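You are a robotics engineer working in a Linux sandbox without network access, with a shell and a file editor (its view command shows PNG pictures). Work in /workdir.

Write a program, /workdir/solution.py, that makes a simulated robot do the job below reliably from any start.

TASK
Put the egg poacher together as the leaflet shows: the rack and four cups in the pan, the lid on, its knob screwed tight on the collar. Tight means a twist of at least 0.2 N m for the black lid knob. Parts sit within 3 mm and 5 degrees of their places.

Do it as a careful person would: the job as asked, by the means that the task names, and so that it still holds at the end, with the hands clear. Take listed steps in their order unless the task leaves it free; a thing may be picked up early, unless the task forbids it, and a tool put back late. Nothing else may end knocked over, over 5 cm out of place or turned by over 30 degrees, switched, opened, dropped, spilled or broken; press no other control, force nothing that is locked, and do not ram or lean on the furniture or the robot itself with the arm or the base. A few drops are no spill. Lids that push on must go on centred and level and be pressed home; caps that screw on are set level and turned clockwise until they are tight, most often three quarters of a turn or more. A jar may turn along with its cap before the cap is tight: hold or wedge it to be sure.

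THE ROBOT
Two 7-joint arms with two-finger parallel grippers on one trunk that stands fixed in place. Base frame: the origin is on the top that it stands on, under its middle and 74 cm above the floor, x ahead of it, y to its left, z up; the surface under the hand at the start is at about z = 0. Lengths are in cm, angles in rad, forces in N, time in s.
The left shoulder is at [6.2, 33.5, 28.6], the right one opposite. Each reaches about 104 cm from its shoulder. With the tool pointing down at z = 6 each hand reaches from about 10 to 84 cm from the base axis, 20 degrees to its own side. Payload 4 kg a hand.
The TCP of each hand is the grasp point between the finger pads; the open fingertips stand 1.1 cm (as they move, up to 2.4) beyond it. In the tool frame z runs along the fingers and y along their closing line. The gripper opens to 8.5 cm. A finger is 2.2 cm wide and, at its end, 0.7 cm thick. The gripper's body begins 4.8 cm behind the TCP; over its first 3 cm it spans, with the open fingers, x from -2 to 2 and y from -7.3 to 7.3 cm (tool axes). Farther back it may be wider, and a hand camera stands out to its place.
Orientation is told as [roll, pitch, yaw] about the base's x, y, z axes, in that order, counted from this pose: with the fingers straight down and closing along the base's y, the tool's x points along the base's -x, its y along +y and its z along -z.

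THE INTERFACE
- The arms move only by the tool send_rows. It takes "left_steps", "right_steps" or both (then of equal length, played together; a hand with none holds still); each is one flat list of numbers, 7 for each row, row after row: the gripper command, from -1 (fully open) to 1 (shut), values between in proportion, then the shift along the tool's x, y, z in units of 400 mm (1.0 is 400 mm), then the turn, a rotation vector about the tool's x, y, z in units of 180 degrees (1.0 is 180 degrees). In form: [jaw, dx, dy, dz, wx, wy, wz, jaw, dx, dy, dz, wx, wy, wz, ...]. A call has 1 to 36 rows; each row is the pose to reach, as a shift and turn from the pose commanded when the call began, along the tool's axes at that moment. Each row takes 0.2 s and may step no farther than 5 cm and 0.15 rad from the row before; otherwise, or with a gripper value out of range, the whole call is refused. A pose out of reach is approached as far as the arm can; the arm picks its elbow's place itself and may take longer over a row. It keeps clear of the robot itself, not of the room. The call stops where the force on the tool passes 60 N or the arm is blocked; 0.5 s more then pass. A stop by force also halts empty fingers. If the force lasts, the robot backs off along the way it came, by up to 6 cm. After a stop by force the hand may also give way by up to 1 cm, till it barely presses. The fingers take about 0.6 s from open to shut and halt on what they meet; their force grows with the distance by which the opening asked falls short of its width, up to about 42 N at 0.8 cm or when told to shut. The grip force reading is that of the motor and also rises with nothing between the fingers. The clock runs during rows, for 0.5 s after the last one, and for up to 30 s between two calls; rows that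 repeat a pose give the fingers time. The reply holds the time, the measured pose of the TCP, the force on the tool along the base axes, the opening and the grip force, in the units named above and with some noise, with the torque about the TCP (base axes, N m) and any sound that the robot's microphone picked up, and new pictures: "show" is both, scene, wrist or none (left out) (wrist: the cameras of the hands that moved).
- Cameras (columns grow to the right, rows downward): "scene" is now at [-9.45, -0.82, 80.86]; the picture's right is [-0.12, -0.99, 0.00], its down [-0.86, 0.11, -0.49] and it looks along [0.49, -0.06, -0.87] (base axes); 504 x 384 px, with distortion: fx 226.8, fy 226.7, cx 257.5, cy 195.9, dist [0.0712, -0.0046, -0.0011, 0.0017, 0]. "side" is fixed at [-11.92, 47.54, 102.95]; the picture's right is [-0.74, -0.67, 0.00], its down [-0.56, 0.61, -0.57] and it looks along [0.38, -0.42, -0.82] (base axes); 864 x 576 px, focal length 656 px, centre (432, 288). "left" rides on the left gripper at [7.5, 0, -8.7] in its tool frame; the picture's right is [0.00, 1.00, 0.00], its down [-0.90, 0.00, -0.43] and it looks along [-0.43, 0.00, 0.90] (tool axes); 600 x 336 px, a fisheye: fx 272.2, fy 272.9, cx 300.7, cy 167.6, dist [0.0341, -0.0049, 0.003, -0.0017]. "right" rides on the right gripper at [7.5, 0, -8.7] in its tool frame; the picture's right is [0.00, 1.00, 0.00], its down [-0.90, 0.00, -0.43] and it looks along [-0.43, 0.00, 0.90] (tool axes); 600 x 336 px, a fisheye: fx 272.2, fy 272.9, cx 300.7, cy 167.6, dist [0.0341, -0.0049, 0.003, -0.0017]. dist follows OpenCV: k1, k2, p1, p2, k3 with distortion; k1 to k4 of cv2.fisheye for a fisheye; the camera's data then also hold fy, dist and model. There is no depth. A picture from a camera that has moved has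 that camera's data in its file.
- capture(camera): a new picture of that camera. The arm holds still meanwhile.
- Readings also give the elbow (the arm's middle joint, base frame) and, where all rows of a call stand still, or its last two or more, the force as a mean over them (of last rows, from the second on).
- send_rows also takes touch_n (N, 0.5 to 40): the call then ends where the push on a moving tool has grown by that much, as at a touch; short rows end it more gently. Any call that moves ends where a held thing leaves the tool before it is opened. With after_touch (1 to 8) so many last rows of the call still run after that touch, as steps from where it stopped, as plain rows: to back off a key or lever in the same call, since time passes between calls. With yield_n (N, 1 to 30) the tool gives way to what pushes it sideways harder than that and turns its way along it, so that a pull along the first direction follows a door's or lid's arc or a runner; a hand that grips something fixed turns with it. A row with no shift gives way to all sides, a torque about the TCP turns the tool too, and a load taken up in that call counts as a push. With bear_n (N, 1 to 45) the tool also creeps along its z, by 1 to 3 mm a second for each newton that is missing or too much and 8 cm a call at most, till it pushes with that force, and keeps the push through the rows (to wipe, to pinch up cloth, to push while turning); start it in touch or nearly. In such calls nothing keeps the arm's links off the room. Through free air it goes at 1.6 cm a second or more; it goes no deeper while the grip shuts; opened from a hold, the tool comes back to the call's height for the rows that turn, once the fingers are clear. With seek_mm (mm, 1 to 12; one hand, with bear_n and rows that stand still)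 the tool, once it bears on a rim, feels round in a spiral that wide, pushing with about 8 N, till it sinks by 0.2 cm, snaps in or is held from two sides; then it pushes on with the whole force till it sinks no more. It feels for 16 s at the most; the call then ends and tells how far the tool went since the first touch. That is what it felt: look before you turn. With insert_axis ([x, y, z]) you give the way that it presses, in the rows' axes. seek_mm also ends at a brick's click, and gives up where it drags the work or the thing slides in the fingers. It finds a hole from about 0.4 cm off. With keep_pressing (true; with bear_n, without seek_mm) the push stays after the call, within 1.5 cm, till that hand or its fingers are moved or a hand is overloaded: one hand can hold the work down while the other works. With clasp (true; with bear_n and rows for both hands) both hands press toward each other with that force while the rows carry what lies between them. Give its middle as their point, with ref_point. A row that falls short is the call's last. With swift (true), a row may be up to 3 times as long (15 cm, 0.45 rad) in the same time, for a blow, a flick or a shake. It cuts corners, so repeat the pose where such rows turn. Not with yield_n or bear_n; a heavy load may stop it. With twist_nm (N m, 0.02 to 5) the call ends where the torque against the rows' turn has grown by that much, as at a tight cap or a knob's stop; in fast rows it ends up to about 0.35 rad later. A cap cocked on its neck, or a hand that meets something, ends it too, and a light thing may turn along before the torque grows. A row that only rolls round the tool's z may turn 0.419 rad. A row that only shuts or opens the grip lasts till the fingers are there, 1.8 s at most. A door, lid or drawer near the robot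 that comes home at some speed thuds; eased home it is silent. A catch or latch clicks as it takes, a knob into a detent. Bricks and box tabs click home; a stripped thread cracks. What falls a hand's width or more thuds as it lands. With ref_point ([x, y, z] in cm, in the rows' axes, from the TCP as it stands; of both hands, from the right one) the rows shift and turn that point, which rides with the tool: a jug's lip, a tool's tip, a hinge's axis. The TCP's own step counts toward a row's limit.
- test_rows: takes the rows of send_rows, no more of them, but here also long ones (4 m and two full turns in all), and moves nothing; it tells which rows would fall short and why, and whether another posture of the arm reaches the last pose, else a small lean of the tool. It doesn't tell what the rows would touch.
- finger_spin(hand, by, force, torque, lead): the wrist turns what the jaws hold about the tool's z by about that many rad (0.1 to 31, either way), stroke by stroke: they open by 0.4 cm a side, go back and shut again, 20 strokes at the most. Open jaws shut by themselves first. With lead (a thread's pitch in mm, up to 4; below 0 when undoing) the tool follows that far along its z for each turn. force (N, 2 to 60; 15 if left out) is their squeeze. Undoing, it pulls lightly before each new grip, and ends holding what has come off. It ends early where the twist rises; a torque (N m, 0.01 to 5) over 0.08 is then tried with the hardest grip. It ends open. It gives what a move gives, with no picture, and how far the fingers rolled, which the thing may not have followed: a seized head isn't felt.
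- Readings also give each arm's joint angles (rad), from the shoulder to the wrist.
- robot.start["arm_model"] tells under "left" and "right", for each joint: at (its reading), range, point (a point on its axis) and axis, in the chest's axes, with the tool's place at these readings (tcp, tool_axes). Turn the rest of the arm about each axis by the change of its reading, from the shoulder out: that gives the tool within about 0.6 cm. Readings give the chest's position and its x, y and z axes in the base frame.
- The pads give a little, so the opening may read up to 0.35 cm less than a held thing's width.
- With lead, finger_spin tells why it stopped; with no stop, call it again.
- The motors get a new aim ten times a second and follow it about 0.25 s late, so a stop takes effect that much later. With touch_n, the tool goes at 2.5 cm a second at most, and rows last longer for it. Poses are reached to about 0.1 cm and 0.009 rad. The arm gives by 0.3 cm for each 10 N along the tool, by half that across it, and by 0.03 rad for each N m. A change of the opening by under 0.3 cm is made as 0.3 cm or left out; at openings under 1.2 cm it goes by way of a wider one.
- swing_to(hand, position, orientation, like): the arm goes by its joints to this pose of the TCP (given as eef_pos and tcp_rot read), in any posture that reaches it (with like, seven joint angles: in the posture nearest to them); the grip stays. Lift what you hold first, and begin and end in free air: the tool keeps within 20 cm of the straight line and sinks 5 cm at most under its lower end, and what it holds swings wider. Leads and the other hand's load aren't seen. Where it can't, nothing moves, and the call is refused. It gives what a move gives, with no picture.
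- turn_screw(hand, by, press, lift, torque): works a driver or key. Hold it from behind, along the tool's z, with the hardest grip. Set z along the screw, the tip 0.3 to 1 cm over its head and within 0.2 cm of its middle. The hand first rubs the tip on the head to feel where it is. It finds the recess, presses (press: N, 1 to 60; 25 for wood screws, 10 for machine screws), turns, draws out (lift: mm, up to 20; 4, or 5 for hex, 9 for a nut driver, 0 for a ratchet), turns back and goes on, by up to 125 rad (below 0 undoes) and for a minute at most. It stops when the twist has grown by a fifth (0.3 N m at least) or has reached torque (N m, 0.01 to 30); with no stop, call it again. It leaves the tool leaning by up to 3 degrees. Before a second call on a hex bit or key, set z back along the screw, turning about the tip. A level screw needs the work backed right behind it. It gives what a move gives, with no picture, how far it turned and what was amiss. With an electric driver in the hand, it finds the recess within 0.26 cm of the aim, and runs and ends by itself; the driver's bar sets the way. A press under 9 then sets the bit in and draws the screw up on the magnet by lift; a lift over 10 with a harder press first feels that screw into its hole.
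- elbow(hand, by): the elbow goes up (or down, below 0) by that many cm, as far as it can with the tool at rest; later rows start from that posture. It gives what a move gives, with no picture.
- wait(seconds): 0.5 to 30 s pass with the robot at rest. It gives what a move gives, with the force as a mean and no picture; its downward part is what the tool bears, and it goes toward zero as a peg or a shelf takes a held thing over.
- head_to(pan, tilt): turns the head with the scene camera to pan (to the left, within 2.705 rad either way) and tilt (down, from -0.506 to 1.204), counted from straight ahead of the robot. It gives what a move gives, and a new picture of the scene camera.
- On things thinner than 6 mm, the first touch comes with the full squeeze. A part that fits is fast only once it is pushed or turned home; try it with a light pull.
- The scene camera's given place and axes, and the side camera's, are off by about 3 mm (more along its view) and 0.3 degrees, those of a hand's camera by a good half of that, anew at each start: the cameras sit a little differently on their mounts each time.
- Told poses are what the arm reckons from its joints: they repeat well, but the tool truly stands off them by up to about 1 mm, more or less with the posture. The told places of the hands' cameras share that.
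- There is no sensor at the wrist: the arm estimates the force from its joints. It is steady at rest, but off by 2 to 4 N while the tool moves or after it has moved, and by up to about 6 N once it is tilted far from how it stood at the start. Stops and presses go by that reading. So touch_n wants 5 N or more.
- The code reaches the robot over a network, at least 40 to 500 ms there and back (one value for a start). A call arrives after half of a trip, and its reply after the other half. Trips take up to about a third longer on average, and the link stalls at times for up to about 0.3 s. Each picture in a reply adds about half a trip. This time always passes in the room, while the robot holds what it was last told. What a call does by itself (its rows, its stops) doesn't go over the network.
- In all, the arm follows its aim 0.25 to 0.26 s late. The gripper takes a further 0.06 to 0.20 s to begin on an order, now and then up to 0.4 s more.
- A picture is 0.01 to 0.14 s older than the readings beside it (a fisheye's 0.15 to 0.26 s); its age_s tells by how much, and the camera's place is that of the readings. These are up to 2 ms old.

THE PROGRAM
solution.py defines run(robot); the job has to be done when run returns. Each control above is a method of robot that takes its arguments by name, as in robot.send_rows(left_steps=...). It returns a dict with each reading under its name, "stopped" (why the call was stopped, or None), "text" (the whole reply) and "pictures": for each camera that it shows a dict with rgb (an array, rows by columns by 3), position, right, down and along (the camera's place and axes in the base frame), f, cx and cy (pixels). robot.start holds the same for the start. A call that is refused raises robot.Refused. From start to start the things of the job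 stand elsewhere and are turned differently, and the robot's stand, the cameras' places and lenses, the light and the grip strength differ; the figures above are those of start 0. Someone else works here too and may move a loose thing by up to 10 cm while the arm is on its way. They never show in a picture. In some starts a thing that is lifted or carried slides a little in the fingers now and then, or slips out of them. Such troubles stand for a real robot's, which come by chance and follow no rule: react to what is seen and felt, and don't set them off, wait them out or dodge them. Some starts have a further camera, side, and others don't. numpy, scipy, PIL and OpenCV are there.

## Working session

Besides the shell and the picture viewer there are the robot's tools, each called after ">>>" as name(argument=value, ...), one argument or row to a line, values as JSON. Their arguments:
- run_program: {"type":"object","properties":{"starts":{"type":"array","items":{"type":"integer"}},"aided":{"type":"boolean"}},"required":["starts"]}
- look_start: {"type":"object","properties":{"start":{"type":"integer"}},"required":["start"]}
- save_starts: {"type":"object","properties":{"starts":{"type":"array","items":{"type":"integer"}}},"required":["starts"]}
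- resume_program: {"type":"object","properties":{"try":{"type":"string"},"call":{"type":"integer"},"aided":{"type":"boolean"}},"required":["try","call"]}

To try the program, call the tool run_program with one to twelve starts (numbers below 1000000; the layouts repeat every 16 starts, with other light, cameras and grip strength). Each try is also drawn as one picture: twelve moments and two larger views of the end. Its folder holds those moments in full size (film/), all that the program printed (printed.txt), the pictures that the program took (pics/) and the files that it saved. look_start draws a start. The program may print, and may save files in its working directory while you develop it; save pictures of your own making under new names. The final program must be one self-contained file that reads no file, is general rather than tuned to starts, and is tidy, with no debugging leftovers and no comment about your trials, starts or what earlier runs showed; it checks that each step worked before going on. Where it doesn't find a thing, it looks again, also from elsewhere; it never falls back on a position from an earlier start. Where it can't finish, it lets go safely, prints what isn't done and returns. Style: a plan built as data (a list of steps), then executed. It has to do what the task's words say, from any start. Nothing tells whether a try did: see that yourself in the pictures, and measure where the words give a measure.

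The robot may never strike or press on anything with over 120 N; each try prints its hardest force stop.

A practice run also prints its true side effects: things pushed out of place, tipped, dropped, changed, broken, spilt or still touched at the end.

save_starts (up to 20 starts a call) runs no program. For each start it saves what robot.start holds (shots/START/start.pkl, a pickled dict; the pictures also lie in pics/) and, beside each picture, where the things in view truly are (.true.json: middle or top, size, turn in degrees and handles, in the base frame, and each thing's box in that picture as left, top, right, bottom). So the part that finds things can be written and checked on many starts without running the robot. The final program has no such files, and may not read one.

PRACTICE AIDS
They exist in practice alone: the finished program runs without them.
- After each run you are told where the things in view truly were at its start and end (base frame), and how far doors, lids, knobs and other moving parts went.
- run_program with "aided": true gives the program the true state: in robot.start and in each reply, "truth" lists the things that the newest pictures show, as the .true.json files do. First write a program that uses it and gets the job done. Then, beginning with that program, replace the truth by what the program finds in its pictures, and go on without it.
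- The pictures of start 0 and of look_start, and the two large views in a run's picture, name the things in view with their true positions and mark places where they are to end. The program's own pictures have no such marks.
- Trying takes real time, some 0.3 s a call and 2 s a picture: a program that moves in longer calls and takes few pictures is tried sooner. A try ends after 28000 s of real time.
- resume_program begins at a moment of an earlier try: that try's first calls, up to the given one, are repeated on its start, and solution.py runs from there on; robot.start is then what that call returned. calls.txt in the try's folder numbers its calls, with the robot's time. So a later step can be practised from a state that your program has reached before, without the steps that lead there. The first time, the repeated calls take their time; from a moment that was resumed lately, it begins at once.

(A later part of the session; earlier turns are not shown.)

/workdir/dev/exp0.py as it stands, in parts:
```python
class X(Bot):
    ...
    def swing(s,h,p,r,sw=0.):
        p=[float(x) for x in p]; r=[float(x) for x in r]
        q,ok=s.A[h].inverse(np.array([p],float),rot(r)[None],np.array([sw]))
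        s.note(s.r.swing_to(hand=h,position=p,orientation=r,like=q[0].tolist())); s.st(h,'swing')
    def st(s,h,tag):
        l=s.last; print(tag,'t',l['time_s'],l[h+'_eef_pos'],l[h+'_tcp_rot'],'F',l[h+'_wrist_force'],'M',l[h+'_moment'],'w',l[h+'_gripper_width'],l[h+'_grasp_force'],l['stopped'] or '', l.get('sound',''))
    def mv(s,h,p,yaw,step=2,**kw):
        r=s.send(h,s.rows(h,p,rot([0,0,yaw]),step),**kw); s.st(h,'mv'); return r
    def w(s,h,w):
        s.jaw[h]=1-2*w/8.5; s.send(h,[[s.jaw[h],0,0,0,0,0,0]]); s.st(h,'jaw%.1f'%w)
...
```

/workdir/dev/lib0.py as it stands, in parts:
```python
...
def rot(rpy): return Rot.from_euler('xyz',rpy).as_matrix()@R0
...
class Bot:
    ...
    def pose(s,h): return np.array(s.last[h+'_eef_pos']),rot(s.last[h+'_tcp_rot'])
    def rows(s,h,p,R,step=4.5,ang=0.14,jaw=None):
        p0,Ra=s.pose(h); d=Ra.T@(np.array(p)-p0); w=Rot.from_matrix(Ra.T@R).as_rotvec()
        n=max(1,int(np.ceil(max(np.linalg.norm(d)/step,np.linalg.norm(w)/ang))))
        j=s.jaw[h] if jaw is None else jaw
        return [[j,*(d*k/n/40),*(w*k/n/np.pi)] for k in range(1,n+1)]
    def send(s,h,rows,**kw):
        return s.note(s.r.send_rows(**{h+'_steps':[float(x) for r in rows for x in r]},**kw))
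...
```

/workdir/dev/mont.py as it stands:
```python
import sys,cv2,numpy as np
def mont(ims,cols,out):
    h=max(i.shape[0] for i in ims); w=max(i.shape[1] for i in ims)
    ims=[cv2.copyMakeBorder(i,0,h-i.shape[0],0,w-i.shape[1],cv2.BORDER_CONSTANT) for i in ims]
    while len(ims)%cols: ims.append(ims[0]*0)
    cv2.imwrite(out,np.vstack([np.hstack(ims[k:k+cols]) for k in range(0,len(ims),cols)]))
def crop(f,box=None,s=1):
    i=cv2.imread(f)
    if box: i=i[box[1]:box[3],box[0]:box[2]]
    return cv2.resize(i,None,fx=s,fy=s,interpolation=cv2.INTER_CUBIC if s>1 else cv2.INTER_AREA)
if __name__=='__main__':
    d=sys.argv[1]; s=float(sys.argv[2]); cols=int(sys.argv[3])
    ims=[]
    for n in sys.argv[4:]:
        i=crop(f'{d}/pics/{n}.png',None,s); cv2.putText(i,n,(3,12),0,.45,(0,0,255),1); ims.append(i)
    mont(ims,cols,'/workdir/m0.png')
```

```bash
cd /workdir; f=$(ls -d runs/* | tail -1); echo $f; grep -v "^mv.* w .*0.0  $" $f/printed.txt | grep -v "cup \[\(13\|22\|27\)" | sed 's/stopped in row//; s/the commanded pose is now the measured one//' | cut -c1-200; tail -1 $f/calls.txt
```

```text
runs/004_start8
swing t 3.3 [30.0, -33.04, 39.97] [0.0, -0.002, -0.503] F [0.5, 1.0, 0.2] M [-0.05, 0.18, -0.05] w 8.53 0.0  
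swing t 18.4 [40.02, 19.94, 20.02] [-0.004, 0.0, -1.002] F [-0.7, 0.2, 0.0] M [-0.04, -0.22, 0.01] w 8.53 0.1  
jaw8.5 t 19.4 [40.02, 19.94, 20.02] [-0.004, 0.0, -1.002] F [-0.6, 0.2, 0.0] M [-0.05, -0.2, 0.0] w 8.53 0.1  
mv t 23.2 [46.98, 15.05, 3.03] [0.0, 0.0, -0.993] F [-0.2, 0.4, 0.5] M [-0.02, -0.01, 0.02] w 8.53 0.1  
mv t 26.8 [47.07, 14.99, 1.09] [0.0, -0.002, -1.0] F [0.5, -0.2, 1.4] M [-0.06, 0.13, 0.08] w 8.53 0.3  14 (left hand): the force on the tool changed by as much as was asked; the commanded pose now li
touch t 28.1 [47.07, 15.0, 1.09] [0.0, -0.002, -1.002] F [0.6, -0.4, 0.9] M [-0.06, 0.14, 0.09] w 8.53 0.4  
mv t 29.3 [46.9, 15.0, 4.0] [0.0, -0.002, -1.002] F [-1.1, -0.1, 0.0] M [-0.06, -0.18, -0.17] w 8.53 0.1  
jaw7.0 t 30.6 [46.94, 14.98, 3.97] [0.003, 0.004, -1.0] F [-0.3, -0.3, 0.1] M [0.16, -0.13, 0.02] w 7.04 0.0  
mv t 32.2 [47.04, 15.02, 10.05] [0.003, 0.004, -1.0] F [-0.9, 0.0, 0.4] M [-0.1, -0.23, -0.15] w 7.04 0.1  
mv t 33.8 [46.97, 14.99, 2.93] [-0.002, -0.004, -1.0] F [-0.1, 1.0, 0.3] M [-0.17, -0.06, 0.18] w 7.04 0.1  
mv t 36.7 [46.94, 14.91, 1.63] [0.0, -0.004, -1.0] F [-2.0, -0.7, 0.7] M [0.07, -0.26, 0.17] w 7.04 0.0  10 (left hand): the force on the tool changed by as much as was asked; the commanded pose now l
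touch t 38.0 [46.96, 14.91, 1.64] [0.0, -0.004, -1.0] F [-1.3, -1.1, 0.2] M [0.06, -0.22, 0.16] w 7.04 0.1  
mv t 39.4 [47.04, 15.02, 3.99] [-0.002, 0.005, -1.0] F [-0.4, -0.4, 0.1] M [0.03, -0.17, -0.07] w 7.04 0.1  
jaw5.5 t 40.8 [47.03, 15.03, 3.96] [-0.002, 0.007, -1.0] F [-0.5, -0.4, -0.1] M [0.03, -0.18, -0.07] w 5.51 0.0  
mv t 42.4 [46.96, 14.98, 10.04] [-0.002, -0.004, -1.0] F [0.7, -0.4, 1.5] M [0.01, 0.14, -0.19] w 5.51 0.1  
mv t 44.1 [47.01, 15.05, 2.98] [-0.004, -0.002, -1.0] F [-1.7, -0.3, 1.0] M [0.08, -0.28, 0.14] w 5.51 0.1  
mv t 46.5 [47.07, 15.06, 2.01] [0.002, 0.002, -0.998] F [-0.6, -0.2, 0.8] M [0.03, -0.09, 0.06] w 5.51 0.3  8 (left hand): the force on the tool changed by as much as was asked; the commanded pose now
touch t 47.9 [46.96, 15.05, 2.01] [0.002, 0.002, -1.0] F [-0.6, -0.4, 0.0] M [0.13, -0.13, 0.05] w 5.51 0.1  
mv t 48.9 [46.99, 15.01, 3.94] [0.004, 0.002, -1.0] F [-0.6, -1.0, 0.2] M [0.17, -0.14, 0.05] w 5.51 0.2  
jaw4.0 t 50.5 [47.05, 15.02, 3.97] [0.002, 0.002, -1.0] F [-0.9, -1.2, 0.2] M [0.22, -0.15, 0.06] w 4.05 0.0  
mv t 52.1 [47.04, 15.02, 10.03] [0.0, -0.005, -1.0] F [-1.6, -2.2, 0.2] M [0.21, -0.26, -0.18] w 4.05 0.1  
mv t 53.7 [46.93, 15.0, 3.01] [-0.002, -0.002, -1.0] F [-0.8, -0.1, 0.7] M [-0.05, -0.1, 0.03] w 4.05 0.1  
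mv t 56.0 [46.96, 15.0, 2.23] [-0.002, -0.002, -1.0] F [-1.3, 0.8, 0.9] M [-0.04, -0.29, 0.1] w 4.05 0.2  7 (left hand): the force on the tool changed by as much as was asked; the commanded pose now l
touch t 57.3 [46.96, 15.0, 2.23] [-0.002, -0.002, -1.0] F [-1.4, 0.6, 0.7] M [-0.03, -0.3, 0.11] w 4.05 0.0  
mv t 58.4 [46.97, 14.96, 3.96] [0.002, 0.007, -1.0] F [-0.5, 0.4, 0.5] M [-0.03, -0.03, -0.11] w 4.05 0.1  
jaw1.5 t 59.8 [46.94, 14.94, 3.96] [0.002, 0.007, -1.0] F [-0.6, 0.3, 0.5] M [-0.03, -0.04, -0.1] w 1.53 0.1  
mv t 63.1 [46.98, 15.01, 2.92] [-0.002, -0.002, -1.0] F [-0.6, 0.3, 0.3] M [0.05, -0.08, 0.01] w 1.53 0.1  
mv t 65.0 [47.0, 14.99, 2.44] [0.0, -0.002, -1.0] F [0.7, -1.5, 1.7] M [0.24, 0.05, 0.04] w 1.53 0.1  6 (left hand): the force on the tool changed by as much as was asked; the commanded pose now lies 
touch t 66.3 [47.0, 15.08, 2.45] [0.0, -0.004, -1.0] F [0.6, -1.2, 0.5] M [0.17, -0.02, 0.03] w 1.53 0.1  
mv t 67.4 [46.99, 15.0, 4.0] [0.004, 0.004, -1.0] F [0.7, -0.4, 1.5] M [0.0, 0.05, -0.17] w 1.53 0.1  
jaw3.5 t 70.6 [46.96, 19.95, 11.96] [-0.005, 0.002, -1.002] F [-0.9, 0.0, 0.9] M [-0.02, -0.15, -0.13] w 3.54 0.0  
mv t 72.9 [48.89, 31.84, 11.98] [0.0, -0.005, -1.002] F [-1.1, -0.4, -1.6] M [-0.02, -0.3, -0.03] w 3.54 0.2  
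   T poacher rack [48.9, 31.8, 1.4] 3.0 0 [0.0, 2.8] {}
   T poacher rack [55.7, 34.5, 1.4] 0.0 0 [0.0, 2.8] {}
jaw0.0 t 77.2 [48.94, 31.84, 3.36] [0.005, 0.005, -0.991] F [-1.1, -2.0, 0.3] M [0.23, -0.28, -0.01] w 0.0 28.3  
mv t 79.1 [48.93, 31.77, 12.01] [-0.005, 0.002, -1.0] F [0.0, -0.5, 0.3] M [0.09, -0.1, -0.04] w 0.0 28.1  
   T poacher rack [55.7, 34.5, 1.4] 0.0 0 [0.0, 2.8] {}
swing t 82.8 [35.59, -0.14, 11.98] [-0.002, 0.005, -2.639] F [-0.1, -0.5, 0.6] M [0.14, 0.13, -0.04] w 0.0 28.3  
   T poacher pan [35.6, -0.1, 2.8] -91.0 0 [0.0, 5.6] {}
   T poacher rack [55.7, 34.5, 1.4] 0.0 0 [0.0, 2.8] {}
mv t 84.6 [35.58, -0.01, 9.53] [0.004, -0.007, -2.637] F [-0.6, 0.9, -0.2] M [-0.2, -0.17, 0.1] w 0.0 28.1  
mv t 89.0 [35.62, -0.15, 5.96] [-0.002, -0.005, -2.642] F [0.0, 0.3, 0.4] M [-0.02, -0.03, 0.09] w 0.0 28.4  
   T poacher pan [35.6, -0.1, 2.8] -91.0 0 [0.0, 5.6] {}
   T poacher rack [55.7, 34.5, 1.4] 0.0 0 [0.0, 2.8] {}
jaw3.5 t 90.9 [35.65, -0.14, 6.0] [-0.002, 0.003, -2.642] F [-0.7, -0.9, 0.6] M [0.1, -0.11, -0.04] w 3.47 0.0  
mv t 93.3 [35.57, -0.08, 19.96] [-0.002, 0.003, -2.642] F [-0.1, 0.2, 0.5] M [-0.13, -0.08, -0.11] w 3.47 0.1  
   T poacher pan [35.6, -0.1, 2.8] -91.0 0 [0.0, 5.6] {}
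   T poacher rack [55.7, 34.5, 1.4] 0.0 0 [0.0, 2.8] {}
jaw2.0 t 95.2 [35.58, -0.09, 20.01] [-0.002, 0.003, -2.642] F [-0.3, 0.1, 0.5] M [-0.06, -0.09, -0.09] w 2.01 0.1  
swing t 99.9 [17.12, -9.62, 14.01] [0.004, -0.002, 1.866] F [0.2, 0.2, 0.1] M [-0.07, -0.04, 0.04] w 2.01 0.2  
   T poaching cup [14.1, -10.5, 2.3] 17.0 0 [0.0, 4.6] {}
mv t 102.2 [17.15, -9.52, 5.76] [-0.004, 0.0, 1.866] F [-0.2, -1.4, 0.6] M [0.22, -0.05, 0.04] w 2.01 0.2  
   T poaching cup [14.1, -10.5, 2.3] 17.0 0 [0.0, 4.6] {}
jaw0.0 t 103.9 [17.15, -9.5, 5.8] [-0.006, 0.002, 1.866] F [-0.3, -1.7, 0.7] M [0.25, -0.08, 0.05] w 0.44 35.5  
mv t 105.7 [17.15, -9.64, 14.57] [0.003, 0.002, 1.874] F [0.2, 0.7, 0.8] M [-0.08, 0.11, -0.12] w 0.44 35.5  
   T poaching cup [14.1, -10.6, 11.0] 17.0 0 [8.7, 13.4] {}
swing t 111.8 [41.46, -6.13, 14.44] [0.002, 0.003, 0.771] F [-1.0, 0.1, 0.7] M [-0.2, -0.23, 0.04] w 0.44 35.6  
   T poaching cup [39.2, -4.0, 11.0] -46.0 0 [8.7, 13.3] {}
mv t 113.5 [41.46, -6.2, 10.97] [-0.005, -0.003, 0.763] F [-0.2, 0.4, 0.4] M [-0.08, -0.03, 0.12] w 0.44 35.4  
mv t 119.0 [41.51, -6.22, 6.79] [0.0, 0.003, 0.771] F [-0.2, 1.7, 4.3] M [-0.23, 0.11, 0.01] w 0.44 35.8  
   T poacher rack [55.7, 34.5, 1.4] 0.0 0 [0.0, 2.8] {}
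   T poaching cup [39.2, -4.0, 3.3] -46.0 0 [1.0, 5.6] {}
jaw1.3 t 121.7 [41.52, -6.21, 6.82] [0.0, 0.003, 0.771] F [1.5, 0.1, 0.7] M [-0.31, 0.23, -0.05] w 1.29 0.1  
mv t 123.9 [41.41, -6.21, 19.8] [0.002, -0.003, 0.762] F [0.1, -0.9, 0.4] M [0.19, -0.02, -0.05] w 1.29 0.1  
   T poacher rack [55.7, 34.5, 1.4] 0.0 0 [0.0, 2.8] {}
   T poaching cup [39.4, -4.2, 2.7] -46.0 0 [0.4, 5.0] {}
swing t 128.5 [29.91, 33.05, 34.96] [0.0, -0.005, 0.503] F [-0.3, -1.0, -0.4] M [0.22, -0.1, -0.01] w 1.29 0.0  
jaw2.5 t 130.1 [30.03, -33.03, 39.96] [-0.002, 0.0, -0.501] F [0.4, 1.1, 0.0] M [-0.06, 0.15, -0.07] w 2.52 0.1  
swing t 133.3 [43.79, -27.44, 15.94] [-0.005, -0.002, -0.996] F [0.1, 0.1, 0.2] M [-0.09, 0.08, -0.09] w 2.52 0.1  
   T glass poacher lid [43.8, -27.5, 3.3] -87.0 0 [0.0, 6.5] {}
   T steel lid collar [21.6, -29.2, 0.5] 80.0 0 [0.0, 0.9] {}
   T black lid knob [45.4, -46.1, 1.4] -38.0 0 [0.0, 2.8] {}
mv t 135.4 [43.8, -27.54, 9.04] [0.004, 0.003, -1.005] F [0.4, -0.3, -0.3] M [0.02, 0.12, -0.03] w 2.52 0.1  
mv t 139.2 [43.87, -27.51, 6.8] [0.004, 0.002, -1.005] F [-0.8, 1.3, 1.4] M [-0.23, -0.09, -0.09] w 2.52 0.4  15 (right hand): the force on the tool changed by as much as was asked; the commanded pose
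   T glass poacher lid [43.8, -27.5, 3.3] -87.0 0 [0.0, 6.5] {}
   T steel lid collar [21.6, -29.2, 0.5] 80.0 0 [0.0, 0.9] {}
   T black lid knob [45.4, -46.1, 1.4] -38.0 0 [0.0, 2.8] {}
jaw0.0 t 142.3 [43.77, -27.53, 7.08] [0.002, -0.005, -0.996] F [0.0, 0.4, -0.1] M [0.0, -0.05, -0.09] w 0.54 37.6  
mv t 144.1 [43.81, -27.47, 16.1] [-0.002, -0.004, -0.996] F [-0.6, -0.3, -4.5] M [0.06, 0.03, -0.29] w 0.54 37.8  
weigh t 145.5 [43.8, -27.47, 16.05] [-0.004, -0.004, -0.996] F [-0.7, -0.3, -4.5] M [0.05, 0.02, -0.3] w 0.54 37.2  
   T glass poacher lid [43.8, -27.5, 11.9] -86.0 0 [8.6, 15.2] {}
   T steel lid collar [21.6, -29.2, 0.5] 80.0 0 [0.0, 0.9] {}
   T black lid knob [45.4, -46.1, 1.4] -38.0 0 [0.0, 2.8] {}
swing t 149.0 [35.57, -0.09, 15.92] [-0.002, 0.002, -0.998] F [-0.2, -0.3, -5.0] M [0.09, -0.23, -0.12] w 0.54 37.6  
   T poacher pan [36.0, -0.4, 2.8] -91.0 0 [0.0, 5.6] {}
   T glass poacher lid [35.6, -0.1, 11.8] -86.0 0 [8.4, 15.2] {}
   T steel lid collar [21.6, -29.2, 0.5] 80.0 0 [0.0, 0.9] {}
   T black lid knob [45.4, -46.1, 1.4] -38.0 0 [0.0, 2.8] {}
mv t 150.8 [35.63, -0.15, 13.54] [0.005, -0.002, -0.999] F [-1.3, -0.1, -3.8] M [0.0, -0.23, -0.22] w 0.54 37.3  
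mv t 152.9 [35.68, -0.15, 12.79] [0.005, -0.002, -0.999] F [-0.3, 0.5, -3.7] M [-0.13, -0.15, 0.02] w 0.54 37.8  7 (right hand): the force on the tool changed by as much as was asked; the commanded po
   T poacher pan [36.0, -0.4, 2.8] -91.0 0 [0.0, 5.6] {}
   T glass poacher lid [35.7, -0.1, 8.6] -86.0 2 [4.8, 12.4] {}
   T steel lid collar [21.6, -29.2, 0.5] 80.0 0 [0.0, 0.9] {}
   T black lid knob [45.4, -46.1, 1.4] -38.0 0 [0.0, 2.8] {}
jaw2.5 t 154.8 [35.61, -0.11, 12.77] [0.005, -0.002, -0.999] F [-0.8, 1.3, -1.1] M [-0.11, -0.26, -0.16] w 2.48 0.1  
   T poacher pan [36.0, -0.4, 2.8] -91.0 0 [0.0, 5.6] {}
   T glass poacher lid [35.7, -0.1, 8.5] -86.0 4 [4.2, 12.7] {}
   T steel lid collar [21.6, -29.2, 0.5] 80.0 0 [0.0, 0.9] {}
   T black lid knob [45.4, -46.1, 1.4] -38.0 0 [0.0, 2.8] {}
85 156.8 s capture
```

```bash
cd /workdir
cat dev/lib0.py dev/kin0.py dev/exp0.py > solution.py; cat >> solution.py <<'E'
def run(robot):
    b=X(robot); L,R='left','right'; d=np.radians; pi=np.pi
    T={}
    def see(h,*names):
        r=robot.capture(camera=h)
        for t in r['truth']:
            if 'cup' in t['name'] and np.hypot(t['centre'][0]-35.6,t['centre'][1])>11: continue
            T[t['name'].split()[-1]]=t
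            if t['name'].split()[-1] in names: print('   T',t['name'],t['centre'],t['yaw'],t['tilt'],t['foot_top_z'],{a:b for a,b in t.items() if a not in ('name','centre','size','yaw','tilt','box','foot_top_z')})
    def xy(n): return np.array(T[n]['centre'][:2])
    def go(h,p,y,step=4.8):
        b.send(h,b.rows(h,p,rot([0,0,y]),step))
    def over(h,n,z,y):
        for k in range(3):
            c=xy(n); go(h,[*c,z],y); see(h)
            if np.linalg.norm(xy(n)-c)<.15: break
            print('moved',n,c,xy(n)); go(h,[*c,z+4],y); go(h,[*xy(n),z+4],y)
        return c
    for t in robot.start['truth']: T[t['name'].split()[-1]]=t
    b.swing(R,[30,-33,40],[0,0,-0.8])
    b.jaw[L]=1-2*3.5/8.5; y=1.0
    b.swing(L,[45,25,15],[0,0,y])
    c=over(L,'rack',6,y); go(L,[*c,3.4],y); b.w(L,0); go(L,[*c,10],y); see(L,'rack')
    y=y+d((T['pan']['yaw']-T['rack']['yaw'])%90); c=xy('pan')
    go(L,[*c,10],y); go(L,[*c,9.5],y); see(L,'rack','pan')
    b.mv(L,[*c,6],y,0.2,touch_n=6); b.w(L,3.5); go(L,[*c,20],y); see(L,'rack','pan')
    c=np.array([14.1,-10.5])+3.15*np.array([np.cos(d(17)),np.sin(d(17))]); y=d(17-90)+pi
    b.jaw[L]=1-2*2/8.5; go(L,[*c,14],y); go(L,[*c,6.1],y); b.w(L,0); go(L,[*c,14.5],y)
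    a=d(T['rack']['yaw']%90-45); a=a if abs(a+.8)<.5 else a-pi/2; c=xy('pan')+(5.3+3.15)*np.array([np.cos(a),np.sin(a)]); y=a+pi/2
    go(L,[*c,14.5],y); go(L,[*c,10],y); see(L,'cup'); b.mv(L,[*c,6.5],y,0.2,touch_n=6); see(L,'cup'); b.w(L,1.3); go(L,[*c,20],y); see(L,'cup','rack','pan')
    go(L,[30,33,30],1.0)
    y=-1.0; b.jaw[R]=1-2*2.5/8.5
    c=over(R,'lid',10,y); go(R,[*c,7.1],y); b.w(R,0); go(R,[*c,15.5],y); c=xy('pan'); go(R,[*c,15.5],y); go(R,[*c,13.5],y); see(R,'lid')
    b.mv(R,[*c,10],y,0.2,touch_n=8); b.w(R,2.5); go(R,[*c,17],y); see(R,'lid','pan'); go(R,[*c,26],y); see(R)
    go(R,[32,-30,35],y)
    y=2.0; b.jaw[L]=1-2*5.5/8.5; go(L,[25,-10,20],y)
    c=over(L,'collar',4,y); go(L,[*c,2.35],y); b.w(L,0); go(L,[*c,15.5],y); see(L,'collar')
    off=b.pose(L)[0][:2]-xy('collar'); c=xy('lid')+off; go(L,[*c,15.5],y); go(L,[*c,14.7],y); b.mv(L,[*c,14.7],y); see(L,'collar','lid')
    r=b.mv(L,[*c,11],y,0.15,touch_n=6); see(L,'collar','lid')
    if b.pose(L)[0][2]>13:
        r=b.send(L,[[1,0,0,0,0,0,0]]*3,bear_n=8,seek_mm=3); print(r['text'][:300]); b.st(L,'seek'); see(L,'collar','lid')
    b.w(L,5.5); go(L,[*c,18],y); see(L,'collar','lid')
    go(L,[30,33,30],1.0)
    y=-pi; b.jaw[R]=1-2*5.5/8.5
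    b.swing(R,[*xy('knob'),15],[0,0,-2.8]); y=-2.8
    c=over(R,'knob',6,y); go(R,[*c,3.6],y); b.w(R,0); go(R,[*c,16.5],y); see(R,'knob')
    off=b.pose(R)[0][:2]-xy('knob'); c=xy('lid')+off; go(R,[*c,16.5],y); b.mv(R,[*c,16],y); see(R,'knob','lid')
    r=b.mv(R,[*c,12],y,0.15,touch_n=6); see(R,'knob','lid')
    r=b.send(R,[[1,0,0,0,0,0,0]]*3,bear_n=8,seek_mm=3); print(r['text'][:300]); b.st(R,'seek'); see(R,'knob','lid')
E
```

```text
(no output)
```

>>> run_program(
  starts=[8,24,40],
  aided=true,
)

```text
start 8: the program crashed; ended at 88 s after 55 calls; force stops 0; side effects: poacher collar is still touched; picture: runs/005_start8/film.png
truly, at the start (base frame, cm): poacher pan middle [35.6, -0.1, 2.8], turned -91.0 degrees; poacher rack middle [48.9, 31.8, 1.4], turned 3.0 degrees; poaching cup middle [13.3, 7.0, 2.3], turned 51.0 degrees; poaching cup middle [22.7, 22.4, 2.3], turned -137.0 degrees; poaching cup middle [27.3, 38.0, 2.3], turned -31.0 degrees; poaching cup middle [14.1, -10.5, 2.3], turned 17.0 degrees; glass poacher lid middle [43.8, -27.5, 3.3], turned -87.0 degrees; steel lid collar middle [21.6, -29.2, 0.5], turned 80.0 degrees; black lid knob middle [45.4, -46.1, 1.4], turned -38.0 degrees; egg poacher leaflet middle [66.4, -1.2, 13.3], turned -90.0 degrees
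truly, at the end (base frame, cm): poacher pan middle [35.9, -0.4, 2.8], turned -91.0 degrees; poacher rack middle [48.7, 32.0, 1.4], turned 4.0 degrees; poaching cup middle [13.3, 7.0, 2.3], turned 51.0 degrees; poaching cup middle [22.7, 22.4, 2.3], turned -137.0 degrees; poaching cup middle [27.3, 38.0, 2.3], turned -31.0 degrees; poaching cup middle [39.8, -3.9, 2.7], turned -41.0 degrees; glass poacher lid middle [35.9, -0.3, 8.2], turned -85.0 degrees; steel lid collar middle [22.4, -27.6, 12.3], turned 80.0 degrees; black lid knob middle [45.4, -46.1, 1.4], turned -38.0 degrees
force on the tool changed by as much as was asked; the commanded pose now lies on the row's line, as far along as the tool got 
   T poaching cup [39.5, -3.6, 3.0] -41.0 0 [0.6, 5.3] {}
jaw1.3 t 43.4 [41.96, -5.66, 6.84] [0.0, 0.005, 0.848] F [-2.5, 0.6, 3.1] M [-0.09, -0.08, 0.02] w 1.29 0.0  
   T poacher pan [35.9, -0.4, 2.8] -91.0 0 [0.0, 5.6] {}
   T poacher rack [48.7, 32.0, 1.4] 4.0 0 [0.0, 2.8] {}
   T poaching cup [39.8, -3.9, 2.7] -41.0 0 [0.4, 5.0] {}
jaw0.0 t 53.6 [43.76, -27.56, 7.16] [0.004, -0.003, -1.005] F [-2.4, -0.7, 0.5] M [-0.09, -0.12, -0.01] w 0.54 37.9  
   T glass poacher lid [35.9, -0.3, 9.5] -85.0 0 [6.2, 12.8] {}
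mv t 63.0 [35.92, -0.29, 12.07] [-0.002, -0.002, -1.0] F [-1.1, 0.0, -2.5] M [0.08, -0.12, -0.15] w 0.54 37.0 stopped in row 11 (right hand): the force on the tool changed by as much as was asked; the commanded pose now lies on the row's line, as far along as the tool got 
jaw2.5 t 64.2 [35.92, -0.29, 12.09] [0.0, -0.002, -1.0] F [-1.0, 0.1, 0.0] M [-0.06, -0.07, -0.15] w 2.48 0.1  
   T poacher pan [35.9, -0.4, 2.8] -91.0 0 [0.0, 5.6] {}
   T glass poacher lid [35.9, -0.3, 8.2] -85.0 0 [4.9, 11.4] {}
jaw0.0 t 81.4 [21.49, -29.24, 2.39] [0.003, 0.003, 2.0] F [0.2, 0.0, 0.4] M [0.03, 0.02, 0.0] w 4.01 38.5  
   T steel lid collar [21.5, -29.2, 12.2] 79.0 0 [11.8, 12.7] {}
mv t 86.7 [22.41, -27.56, 14.23] [-0.002, 0.009, 2.002] F [-1.3, -1.6, 0.3] M [0.16, -0.34, -0.02] w 4.01 38.7  
   T glass poacher lid [35.9, -0.3, 8.2] -85.0 0 [4.9, 11.4] {}
   T steel lid collar [22.4, -27.6, 12.3] 80.0 1 [11.8, 12.8] {}
Traceback (most recent call last):
  File "solution.py", line 153, in run
    r=b.mv(L,[*c,11],y,0.15,touch_n=6); see(L,'collar','lid')
  File "solution.py", line 108, in mv
    r=s.send(h,s.rows(h,p,rot([0,0,yaw]),step),**kw); s.st(h,'mv'); return r
  File "solution.py", line 20, in send
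    return s.note(s.r.send_rows(**{h+'_steps':[float(x) for r in rows for x in r]},**kw))
                  ~~~~~~~~~~~~~^^^^^^^^^^^^^^^^^^^^^^^^^^^^^^^^^^^^^^^^^^^^^^^^^^^^^^^^^
Refused: steps must be a list of 7 to 252 entries

start 24: the program crashed; ended at 70 s after 59 calls; force stops 0; side effects: poacher collar is still touched; picture: runs/005_start24/film.png
truly, at the start (base frame, cm): poacher pan middle [35.6, -0.1, 2.8], turned -91.0 degrees; poacher rack middle [48.9, 31.8, 1.4], turned 3.0 degrees; poaching cup middle [13.3, 7.0, 2.3], turned 51.0 degrees; poaching cup middle [22.7, 22.4, 2.3], turned -137.0 degrees; poaching cup middle [27.3, 38.0, 2.3], turned -31.0 degrees; poaching cup middle [14.1, -10.5, 2.3], turned 17.0 degrees; glass poacher lid middle [43.8, -27.5, 3.3], turned -87.0 degrees; steel lid collar middle [21.6, -29.2, 0.5], turned 80.0 degrees; black lid knob middle [45.4, -46.1, 1.4], turned -38.0 degrees; egg poacher leaflet middle [66.4, -1.2, 13.3], turned -90.0 degrees
truly, at the end (base frame, cm): poacher pan middle [35.6, -0.1, 2.8], turned -91.0 degrees; poacher rack middle [35.7, -0.1, 5.8], turned 89.0 degrees; poaching cup middle [13.3, 7.0, 2.3], turned 51.0 degrees; poaching cup middle [22.7, 22.4, 2.3], turned -137.0 degrees; poaching cup middle [27.3, 38.0, 2.3], turned -31.0 degrees; poaching cup middle [39.3, -3.9, 4.4], turned -46.0 degrees; glass poacher lid middle [35.6, -0.1, 8.2], turned -85.0 degrees; steel lid collar middle [21.6, -29.2, 12.5], turned 80.0 degrees; black lid knob middle [45.4, -46.1, 1.4], turned -38.0 degrees
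 force on the tool changed by as much as was asked; the commanded pose now lies on the row's line, as far along as the tool got 
   T poaching cup [39.3, -3.9, 4.4] -46.0 0 [2.1, 6.8] {}
jaw1.3 t 35.5 [41.44, -6.19, 8.18] [0.0, -0.002, 0.764] F [-0.5, -0.8, -1.5] M [0.15, -0.16, -0.1] w 1.27 0.0  
   T poacher pan [35.6, -0.1, 2.8] -91.0 0 [0.0, 5.6] {}
   T poacher rack [35.7, -0.1, 5.8] 89.0 0 [4.4, 7.2] {}
   T poaching cup [39.3, -3.9, 4.4] -46.0 0 [2.1, 6.7] {}
jaw0.0 t 44.1 [43.83, -27.53, 7.08] [0.005, -0.007, -1.003] F [-0.9, 1.8, 1.4] M [-0.28, -0.19, -0.02] w 0.55 28.9  
   T glass poacher lid [35.5, -0.2, 9.7] -85.0 1 [6.3, 13.1] {}
mv t 50.5 [35.65, -0.07, 12.0] [-0.002, -0.002, -1.0] F [0.7, 0.9, -0.3] M [-0.24, 0.1, -0.02] w 0.55 28.7 stopped in row 10 (right hand): the force on the tool changed by as much as was asked; the commanded pose now lies on the row's line, as far along as the tool got 
jaw2.5 t 51.4 [35.66, -0.07, 12.02] [-0.002, 0.0, -1.0] F [0.6, 0.4, 1.6] M [-0.26, 0.1, 0.02] w 2.48 0.0  
   T poacher pan [35.6, -0.1, 2.8] -91.0 0 [0.0, 5.6] {}
   T glass poacher lid [35.6, -0.1, 8.2] -85.0 0 [4.9, 11.4] {}
jaw0.0 t 66.5 [21.61, -29.23, 2.25] [0.002, -0.002, 2.004] F [0.5, -0.2, 0.9] M [0.07, 0.0, -0.05] w 4.0 29.7  
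   T steel lid collar [21.6, -29.2, 12.5] 80.0 0 [12.1, 13.0] {}
mv t 70.1 [21.57, -29.19, 14.25] [0.002, -0.002, 2.004] F [-1.4, -1.9, -2.0] M [0.41, -0.23, -0.09] w 4.0 30.0  
   T glass poacher lid [35.6, -0.1, 8.2] -85.0 0 [4.9, 11.4] {}
   T steel lid collar [21.6, -29.2, 12.5] 80.0 0 [12.0, 12.9] {}
Traceback (most recent call last):
  File "solution.py", line 153, in run
    r=b.mv(L,[*c,11],y,0.15,touch_n=6); see(L,'collar','lid')
  File "solution.py", line 108, in mv
    r=s.send(h,s.rows(h,p,rot([0,0,yaw]),step),**kw); s.st(h,'mv'); return r
  File "solution.py", line 20, in send
    return s.note(s.r.send_rows(**{h+'_steps':[float(x) for r in rows for x in r]},**kw))
                  ~~~~~~~~~~~~~^^^^^^^^^^^^^^^^^^^^^^^^^^^^^^^^^^^^^^^^^^^^^^^^^^^^^^^^^
Refused: steps must be a list of 7 to 252 entries

start 40: the program crashed; ended at 77 s after 55 calls; force stops 0; side effects: poacher collar is still touched; picture: runs/005_start40/film.png
truly, at the start (base frame, cm): poacher pan middle [35.6, -0.1, 2.8], turned -91.0 degrees; poacher rack middle [48.9, 31.8, 1.4], turned 3.0 degrees; poaching cup middle [13.3, 7.0, 2.3], turned 51.0 degrees; poaching cup middle [22.7, 22.4, 2.3], turned -137.0 degrees; poaching cup middle [27.3, 38.0, 2.3], turned -31.0 degrees; poaching cup middle [14.1, -10.5, 2.3], turned 17.0 degrees; glass poacher lid middle [43.8, -27.5, 3.3], turned -87.0 degrees; steel lid collar middle [21.6, -29.2, 0.5], turned 80.0 degrees; black lid knob middle [45.4, -46.1, 1.4], turned -38.0 degrees; egg poacher leaflet middle [66.4, -1.2, 13.3], turned -90.0 degrees
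truly, at the end (base frame, cm): poacher pan middle [35.6, -0.1, 2.8], turned -91.0 degrees; poacher rack middle [35.5, -0.1, 5.8], turned 89.0 degrees; poaching cup middle [13.3, 7.0, 2.3], turned 51.0 degrees; poaching cup middle [22.7, 22.4, 2.3], turned -137.0 degrees; poaching cup middle [27.3, 38.0, 2.3], turned -31.0 degrees; poaching cup middle [39.2, -3.9, 4.4], turned -46.0 degrees; glass poacher lid middle [35.6, -0.1, 8.2], turned -86.0 degrees; steel lid collar middle [21.8, -28.8, 12.4], turned 80.0 degrees; black lid knob middle [45.4, -46.1, 1.4], turned -38.0 degrees
14 (left hand): the force on the tool changed by as much as was asked; the commanded pose now lies on the row's line, as far along as the tool got 
   T poaching cup [39.3, -3.9, 4.4] -46.0 0 [2.1, 6.7] {}
jaw1.3 t 38.7 [41.38, -6.15, 8.17] [0.0, 0.0, 0.766] F [0.1, 1.5, -0.7] M [-0.34, -0.07, -0.02] w 1.29 0.0  
   T poacher pan [35.6, -0.1, 2.8] -91.0 0 [0.0, 5.6] {}
   T poacher rack [35.5, -0.1, 5.8] 89.0 0 [4.4, 7.2] {}
   T poaching cup [39.2, -3.9, 4.4] -46.0 0 [2.1, 6.7] {}
jaw0.0 t 48.3 [43.73, -27.51, 7.06] [0.003, -0.002, -1.004] F [-1.3, -1.0, -0.4] M [0.05, 0.22, 0.1] w 0.55 42.7  
   T glass poacher lid [35.6, -0.2, 9.7] -86.0 0 [6.4, 12.9] {}
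mv t 55.6 [35.6, -0.1, 11.96] [0.0, -0.003, -0.998] F [1.5, -0.9, -1.5] M [0.29, 0.46, 0.14] w 0.55 42.7 stopped in row 11 (right hand): the force on the tool changed by as much as was asked; the commanded pose now lies on the row's line, as far along as the tool got 
jaw2.5 t 56.8 [35.6, -0.1, 11.98] [0.0, -0.003, -1.007] F [1.4, 0.3, 0.4] M [0.03, 0.3, 0.14] w 2.5 0.1  
   T poacher pan [35.6, -0.1, 2.8] -91.0 0 [0.0, 5.6] {}
   T glass poacher lid [35.6, -0.1, 8.2] -86.0 0 [4.9, 11.4] {}
jaw0.0 t 71.6 [21.58, -29.21, 2.34] [0.0, 0.0, 1.995] F [0.3, 1.6, -0.8] M [-0.26, -0.01, 0.04] w 4.02 44.1  
   T steel lid collar [21.6, -29.2, 12.4] 80.0 0 [11.9, 12.8] {}
mv t 76.1 [21.79, -28.77, 14.3] [0.0, 0.0, 1.995] F [0.4, 0.8, -0.1] M [-0.23, 0.0, -0.03] w 4.02 43.9  
   T glass poacher lid [35.6, -0.1, 8.2] -86.0 0 [4.9, 11.4] {}
   T steel lid collar [21.8, -28.8, 12.4] 80.0 0 [11.9, 12.9] {}
Traceback (most recent call last):
  File "solution.py", line 153, in run
    r=b.mv(L,[*c,11],y,0.15,touch_n=6); see(L,'collar','lid')
  File "solution.py", line 108, in mv
    r=s.send(h,s.rows(h,p,rot([0,0,yaw]),step),**kw); s.st(h,'mv'); return r
  File "solution.py", line 20, in send
    return s.note(s.r.send_rows(**{h+'_steps':[float(x) for r in rows for x in r]},**kw))
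                  ~~~~~~~~~~~~~^^^^^^^^^^^^^^^^^^^^^^^^^^^^^^^^^^^^^^^^^^^^^^^^^^^^^^^^^
Refused: steps must be a list of 7 to 252 entries
```

```bash
cd /workdir; ls -d runs/* | tail -3; for f in $(ls -d runs/* | tail -3); do tail -1 $f/calls.txt; done
```

```text
runs/005_start24
runs/005_start40
runs/005_start8
58 70.2 s capture
54 76.3 s capture
54 87.0 s capture
```

```bash
cd /workdir; head -12 runs/005_start8/printed.txt | cut -c1-220; sed -n 1,8p runs/005_start24/printed.txt | cut -c1-130; sed -n 3,14p runs/005_start8/calls.txt | tr '\n' ';'; ls runs/005_start24/pics | grep png | tr '\n' ' '; ls -l --time-style=full-iso runs/005_start*/film.png runs/005_start*/pics/000_left.png | cut -c35-
```

```text
swing t 3.1 [29.99, -33.03, 40.0] [0.0, 0.002, -0.803] F [-0.3, -0.5, 0.0] M [0.04, -0.03, -0.05] w 8.53 0.0  
swing t 5.5 [45.0, 24.98, 14.93] [-0.004, 0.002, 0.998] F [-0.5, -0.5, 1.4] M [0.03, -0.19, -0.05] w 8.53 0.1  
jaw0.0 t 10.3 [48.87, 31.81, 3.39] [0.002, -0.005, 0.997] F [-1.4, -1.0, 0.8] M [0.1, -0.12, 0.06] w 1.6 38.5  
   T poacher rack [48.7, 32.0, 1.4] 4.0 0 [0.0, 2.8] {}
   T poacher pan [35.6, -0.1, 2.8] -91.0 0 [0.0, 5.6] {}
   T poacher rack [48.7, 32.0, 1.4] 4.0 0 [0.0, 2.8] {}
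mv t 21.4 [35.66, -0.03, 6.04] [0.004, -0.005, 2.491] F [-0.2, -0.1, 1.0] M [-0.1, -0.07, 0.07] w 0.0 31.3  
jaw3.5 t 22.8 [35.6, -0.04, 5.96] [0.002, -0.005, 2.487] F [-0.3, -0.4, 1.4] M [0.03, -0.12, 0.13] w 3.47 0.1  
   T poacher pan [35.6, -0.1, 2.8] -91.0 0 [0.0, 5.6] {}
   T poacher rack [48.7, 32.0, 1.4] 4.0 0 [0.0, 2.8] {}
jaw0.0 t 30.1 [17.07, -9.52, 6.13] [0.002, -0.003, 1.868] F [-0.8, 0.0, 0.3] M [0.11, -0.1, 0.1] w 0.44 35.9  
   T poaching cup [39.5, -3.7, 6.1] -41.0 0 [3.8, 8.5] {}
swing t 4.6 [29.98, -33.0, 39.98] [-0.002, -0.003, -0.799] F [1.7, 0.3, -1.6] M [0.13, 0.15, -0.17] w 8.52 0.0  
swing t 6.8 [44.96, 25.02, 14.95] [0.0, 0.0, 1.002] F [-0.9, -0.4, -1.2] M [0.14, -0.28, -0.16] w 8.52 0.1  
moved rack [48.9 31.8] [47.7 36.7]
jaw0.0 t 13.4 [47.71, 36.72, 3.45] [-0.005, -0.002, 0.998] F [-1.3, -0.7, -1.4] M [0.13, -0.19, -0.06] w 1.6 29.5  
   T poacher rack [47.7, 36.7, 8.0] 3.0 0 [6.5, 9.5] {}
   T poacher pan [35.6, -0.1, 2.8] -91.0 0 [0.0, 5.6] {}
   T poacher rack [35.8, 0.0, 7.5] 89.0 0 [6.1, 8.9] {}
mv t 21.2 [35.62, -0.08, 7.84] [0.002, 0.0, 2.503] F [-2.0, -0.3, -2.0] M [-0.01, -0.35, -0.12] w 1.6 30.3 stopped in row 11 (left
3 7.5 s send_rows;4 7.8 s capture;5 9.0 s send_rows;6 10.3 s send_rows;7 11.8 s send_rows;8 12.1 s capture;9 15.4 s send_rows;10 16.4 s send_rows;11 16.7 s capture;12 21.4 s send_rows;13 22.8 s send_rows;14 24.3 s send_rows;000_left.png 000_right.png 000_scene.png 000_side.png 005_left.png 009_left.png 014_left.png 018_left.png 023_left.png 031_left.png 033_left.png 037_left.png 041_right.png 048_right.png 052_right.png 055_right.png 060_left.png 065_left.png 070_left.png 970-01-01 00:00:00.000000000 +0000 runs/005_start24/film.png
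970-01-01 00:00:00.000000000 +0000 runs/005_start24/pics/000_left.png
970-01-01 00:00:00.000000000 +0000 runs/005_start40/film.png
970-01-01 00:00:00.000000000 +0000 runs/005_start40/pics/000_left.png
970-01-01 00:00:00.000000000 +0000 runs/005_start8/film.png
970-01-01 00:00:00.000000000 +0000 runs/005_start8/pics/000_left.png
```

```bash
cd /workdir
python3 dev/mont.py runs/005_start24 0.85 3 005_left 009_left 014_left 018_left 023_left 033_left 037_left 041_right 048_right 052_right 055_right 060_left 065_left 070_left
```

```text
(no output)
```

View /workdir/m0.png

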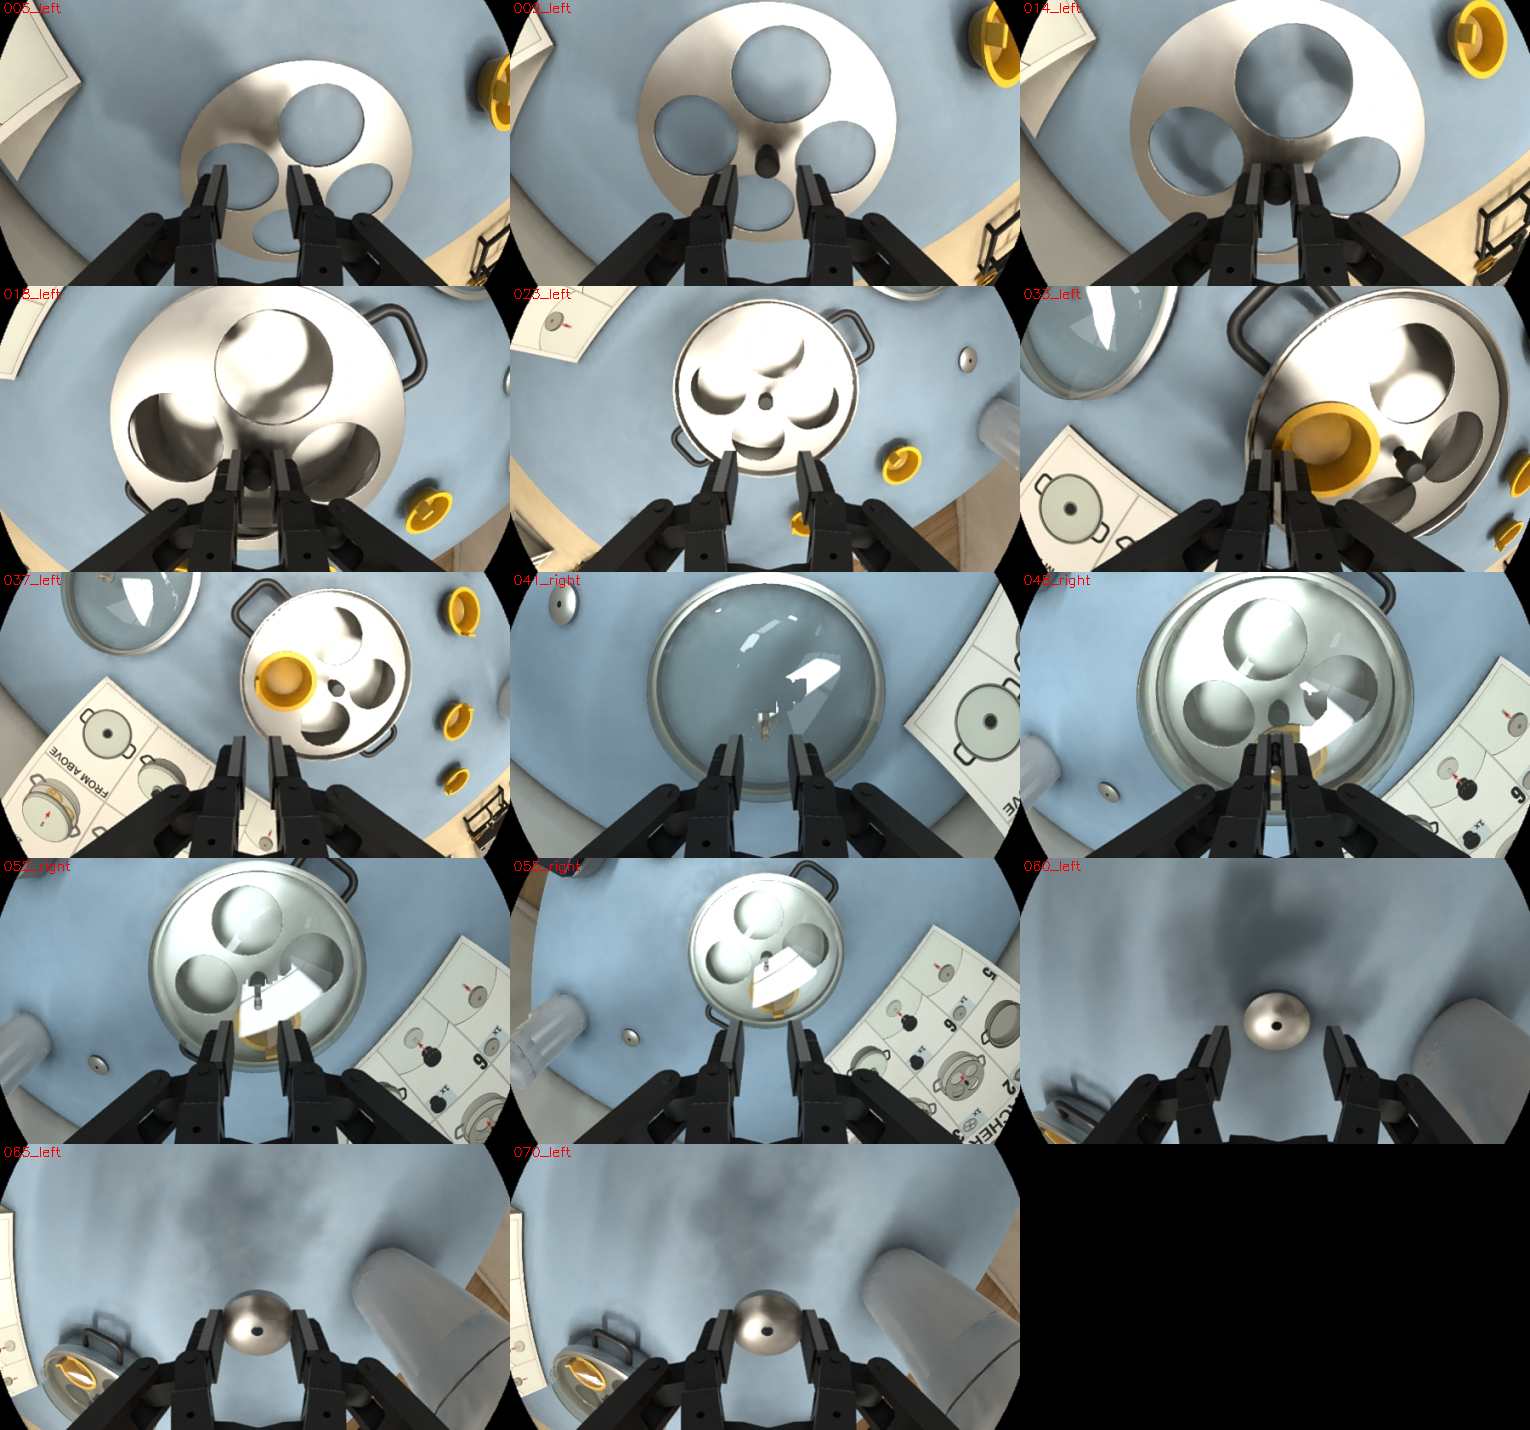

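```bash
cd /workdir; cat dev/lib0.py dev/kin0.py dev/exp0.py | sed 's/^        s.A={h:Arm.*$/        s.A={h:Arm(st["arm_model"][h],np.array(st["chest position"]),st["chest axes"]) for h in("left","right")} if "arm_model" in st else None; print("model",s.A is not None)/' > solution.py; cat >> solution.py <<'E'
def run(robot):
    b=X(robot); L,R='left','right'; d=np.radians; pi=np.pi
    T={}
    def see(h,*names):
        r=robot.capture(camera=h)
        for t in r['truth']:
            T[t['name'].split()[-1]]=t
            if t['name'].split()[-1] in names: print('   T',t['name'],t['centre'],t['yaw'],t['tilt'],t['foot_top_z'],{a:b for a,b in t.items() if a not in ('name','centre','size','yaw','tilt','box','foot_top_z')})
    def xy(n): return np.array(T[n]['centre'][:2])
    def go(h,p,y,step=4.8):
        b.send(h,b.rows(h,p,rot([0,0,y]),step))
    def over(h,n,z,y):
        for k in range(3):
            c=xy(n); go(h,[*c,z],y); see(h)
            if np.linalg.norm(xy(n)-c)<.15: break
            print('moved',n,c,xy(n)); go(h,[*c,z+4],y); go(h,[*xy(n),z+4],y)
        return c
    b.jaw[L]=1; y=2.0
    go(R,[36,-40,45],-1.5)
    go(L,[35.6,-.1,16],y); see(L,'collar')
    off=b.pose(L)[0][:2]-xy('collar'); c=xy('lid')+off+[0.15,0]; b.mv(L,[*c,14.4],y); see(L,'collar','lid')
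    r=b.mv(L,[*c,11],y,0.15,touch_n=6); see(L,'collar','lid')
    if b.pose(L)[0][2]>13:
        r=b.send(L,[[1,0,0,0,0,0,0]]*3,bear_n=8,seek_mm=3); print(r['text'][:200]); b.st(L,'seek'); see(L,'collar','lid')
    b.w(L,5.5); go(L,[*c,18],y); see(L,'collar','lid')
    go(L,[30,33,30],1.0)
    b.jaw[R]=1-2*5.5/8.5
    y=-2.8; T['knob']={'centre':[45.4,-46.1]}
    go(R,[42,-40,20],y);go(R,[45.4,-46.1,12],y)
    c=over(R,'knob',6,y); go(R,[*c,3.6],y); b.w(R,0); go(R,[*c,16.5],y); see(R,'knob')
    off=b.pose(R)[0][:2]-xy('knob'); c=xy('lid')+off; go(R,[*c,16.5],y); b.mv(R,[*c,16],y); see(R,'knob','lid')
    r=b.mv(R,[*c,12],y,0.15,touch_n=6); see(R,'knob','lid')
    r=b.send(R,[[1,0,0,0,0,0,0]]*3,bear_n=8,seek_mm=3); print(r['text'][:200]); b.st(R,'seek'); see(R,'knob','lid')
E
```

```text
(no output)
```

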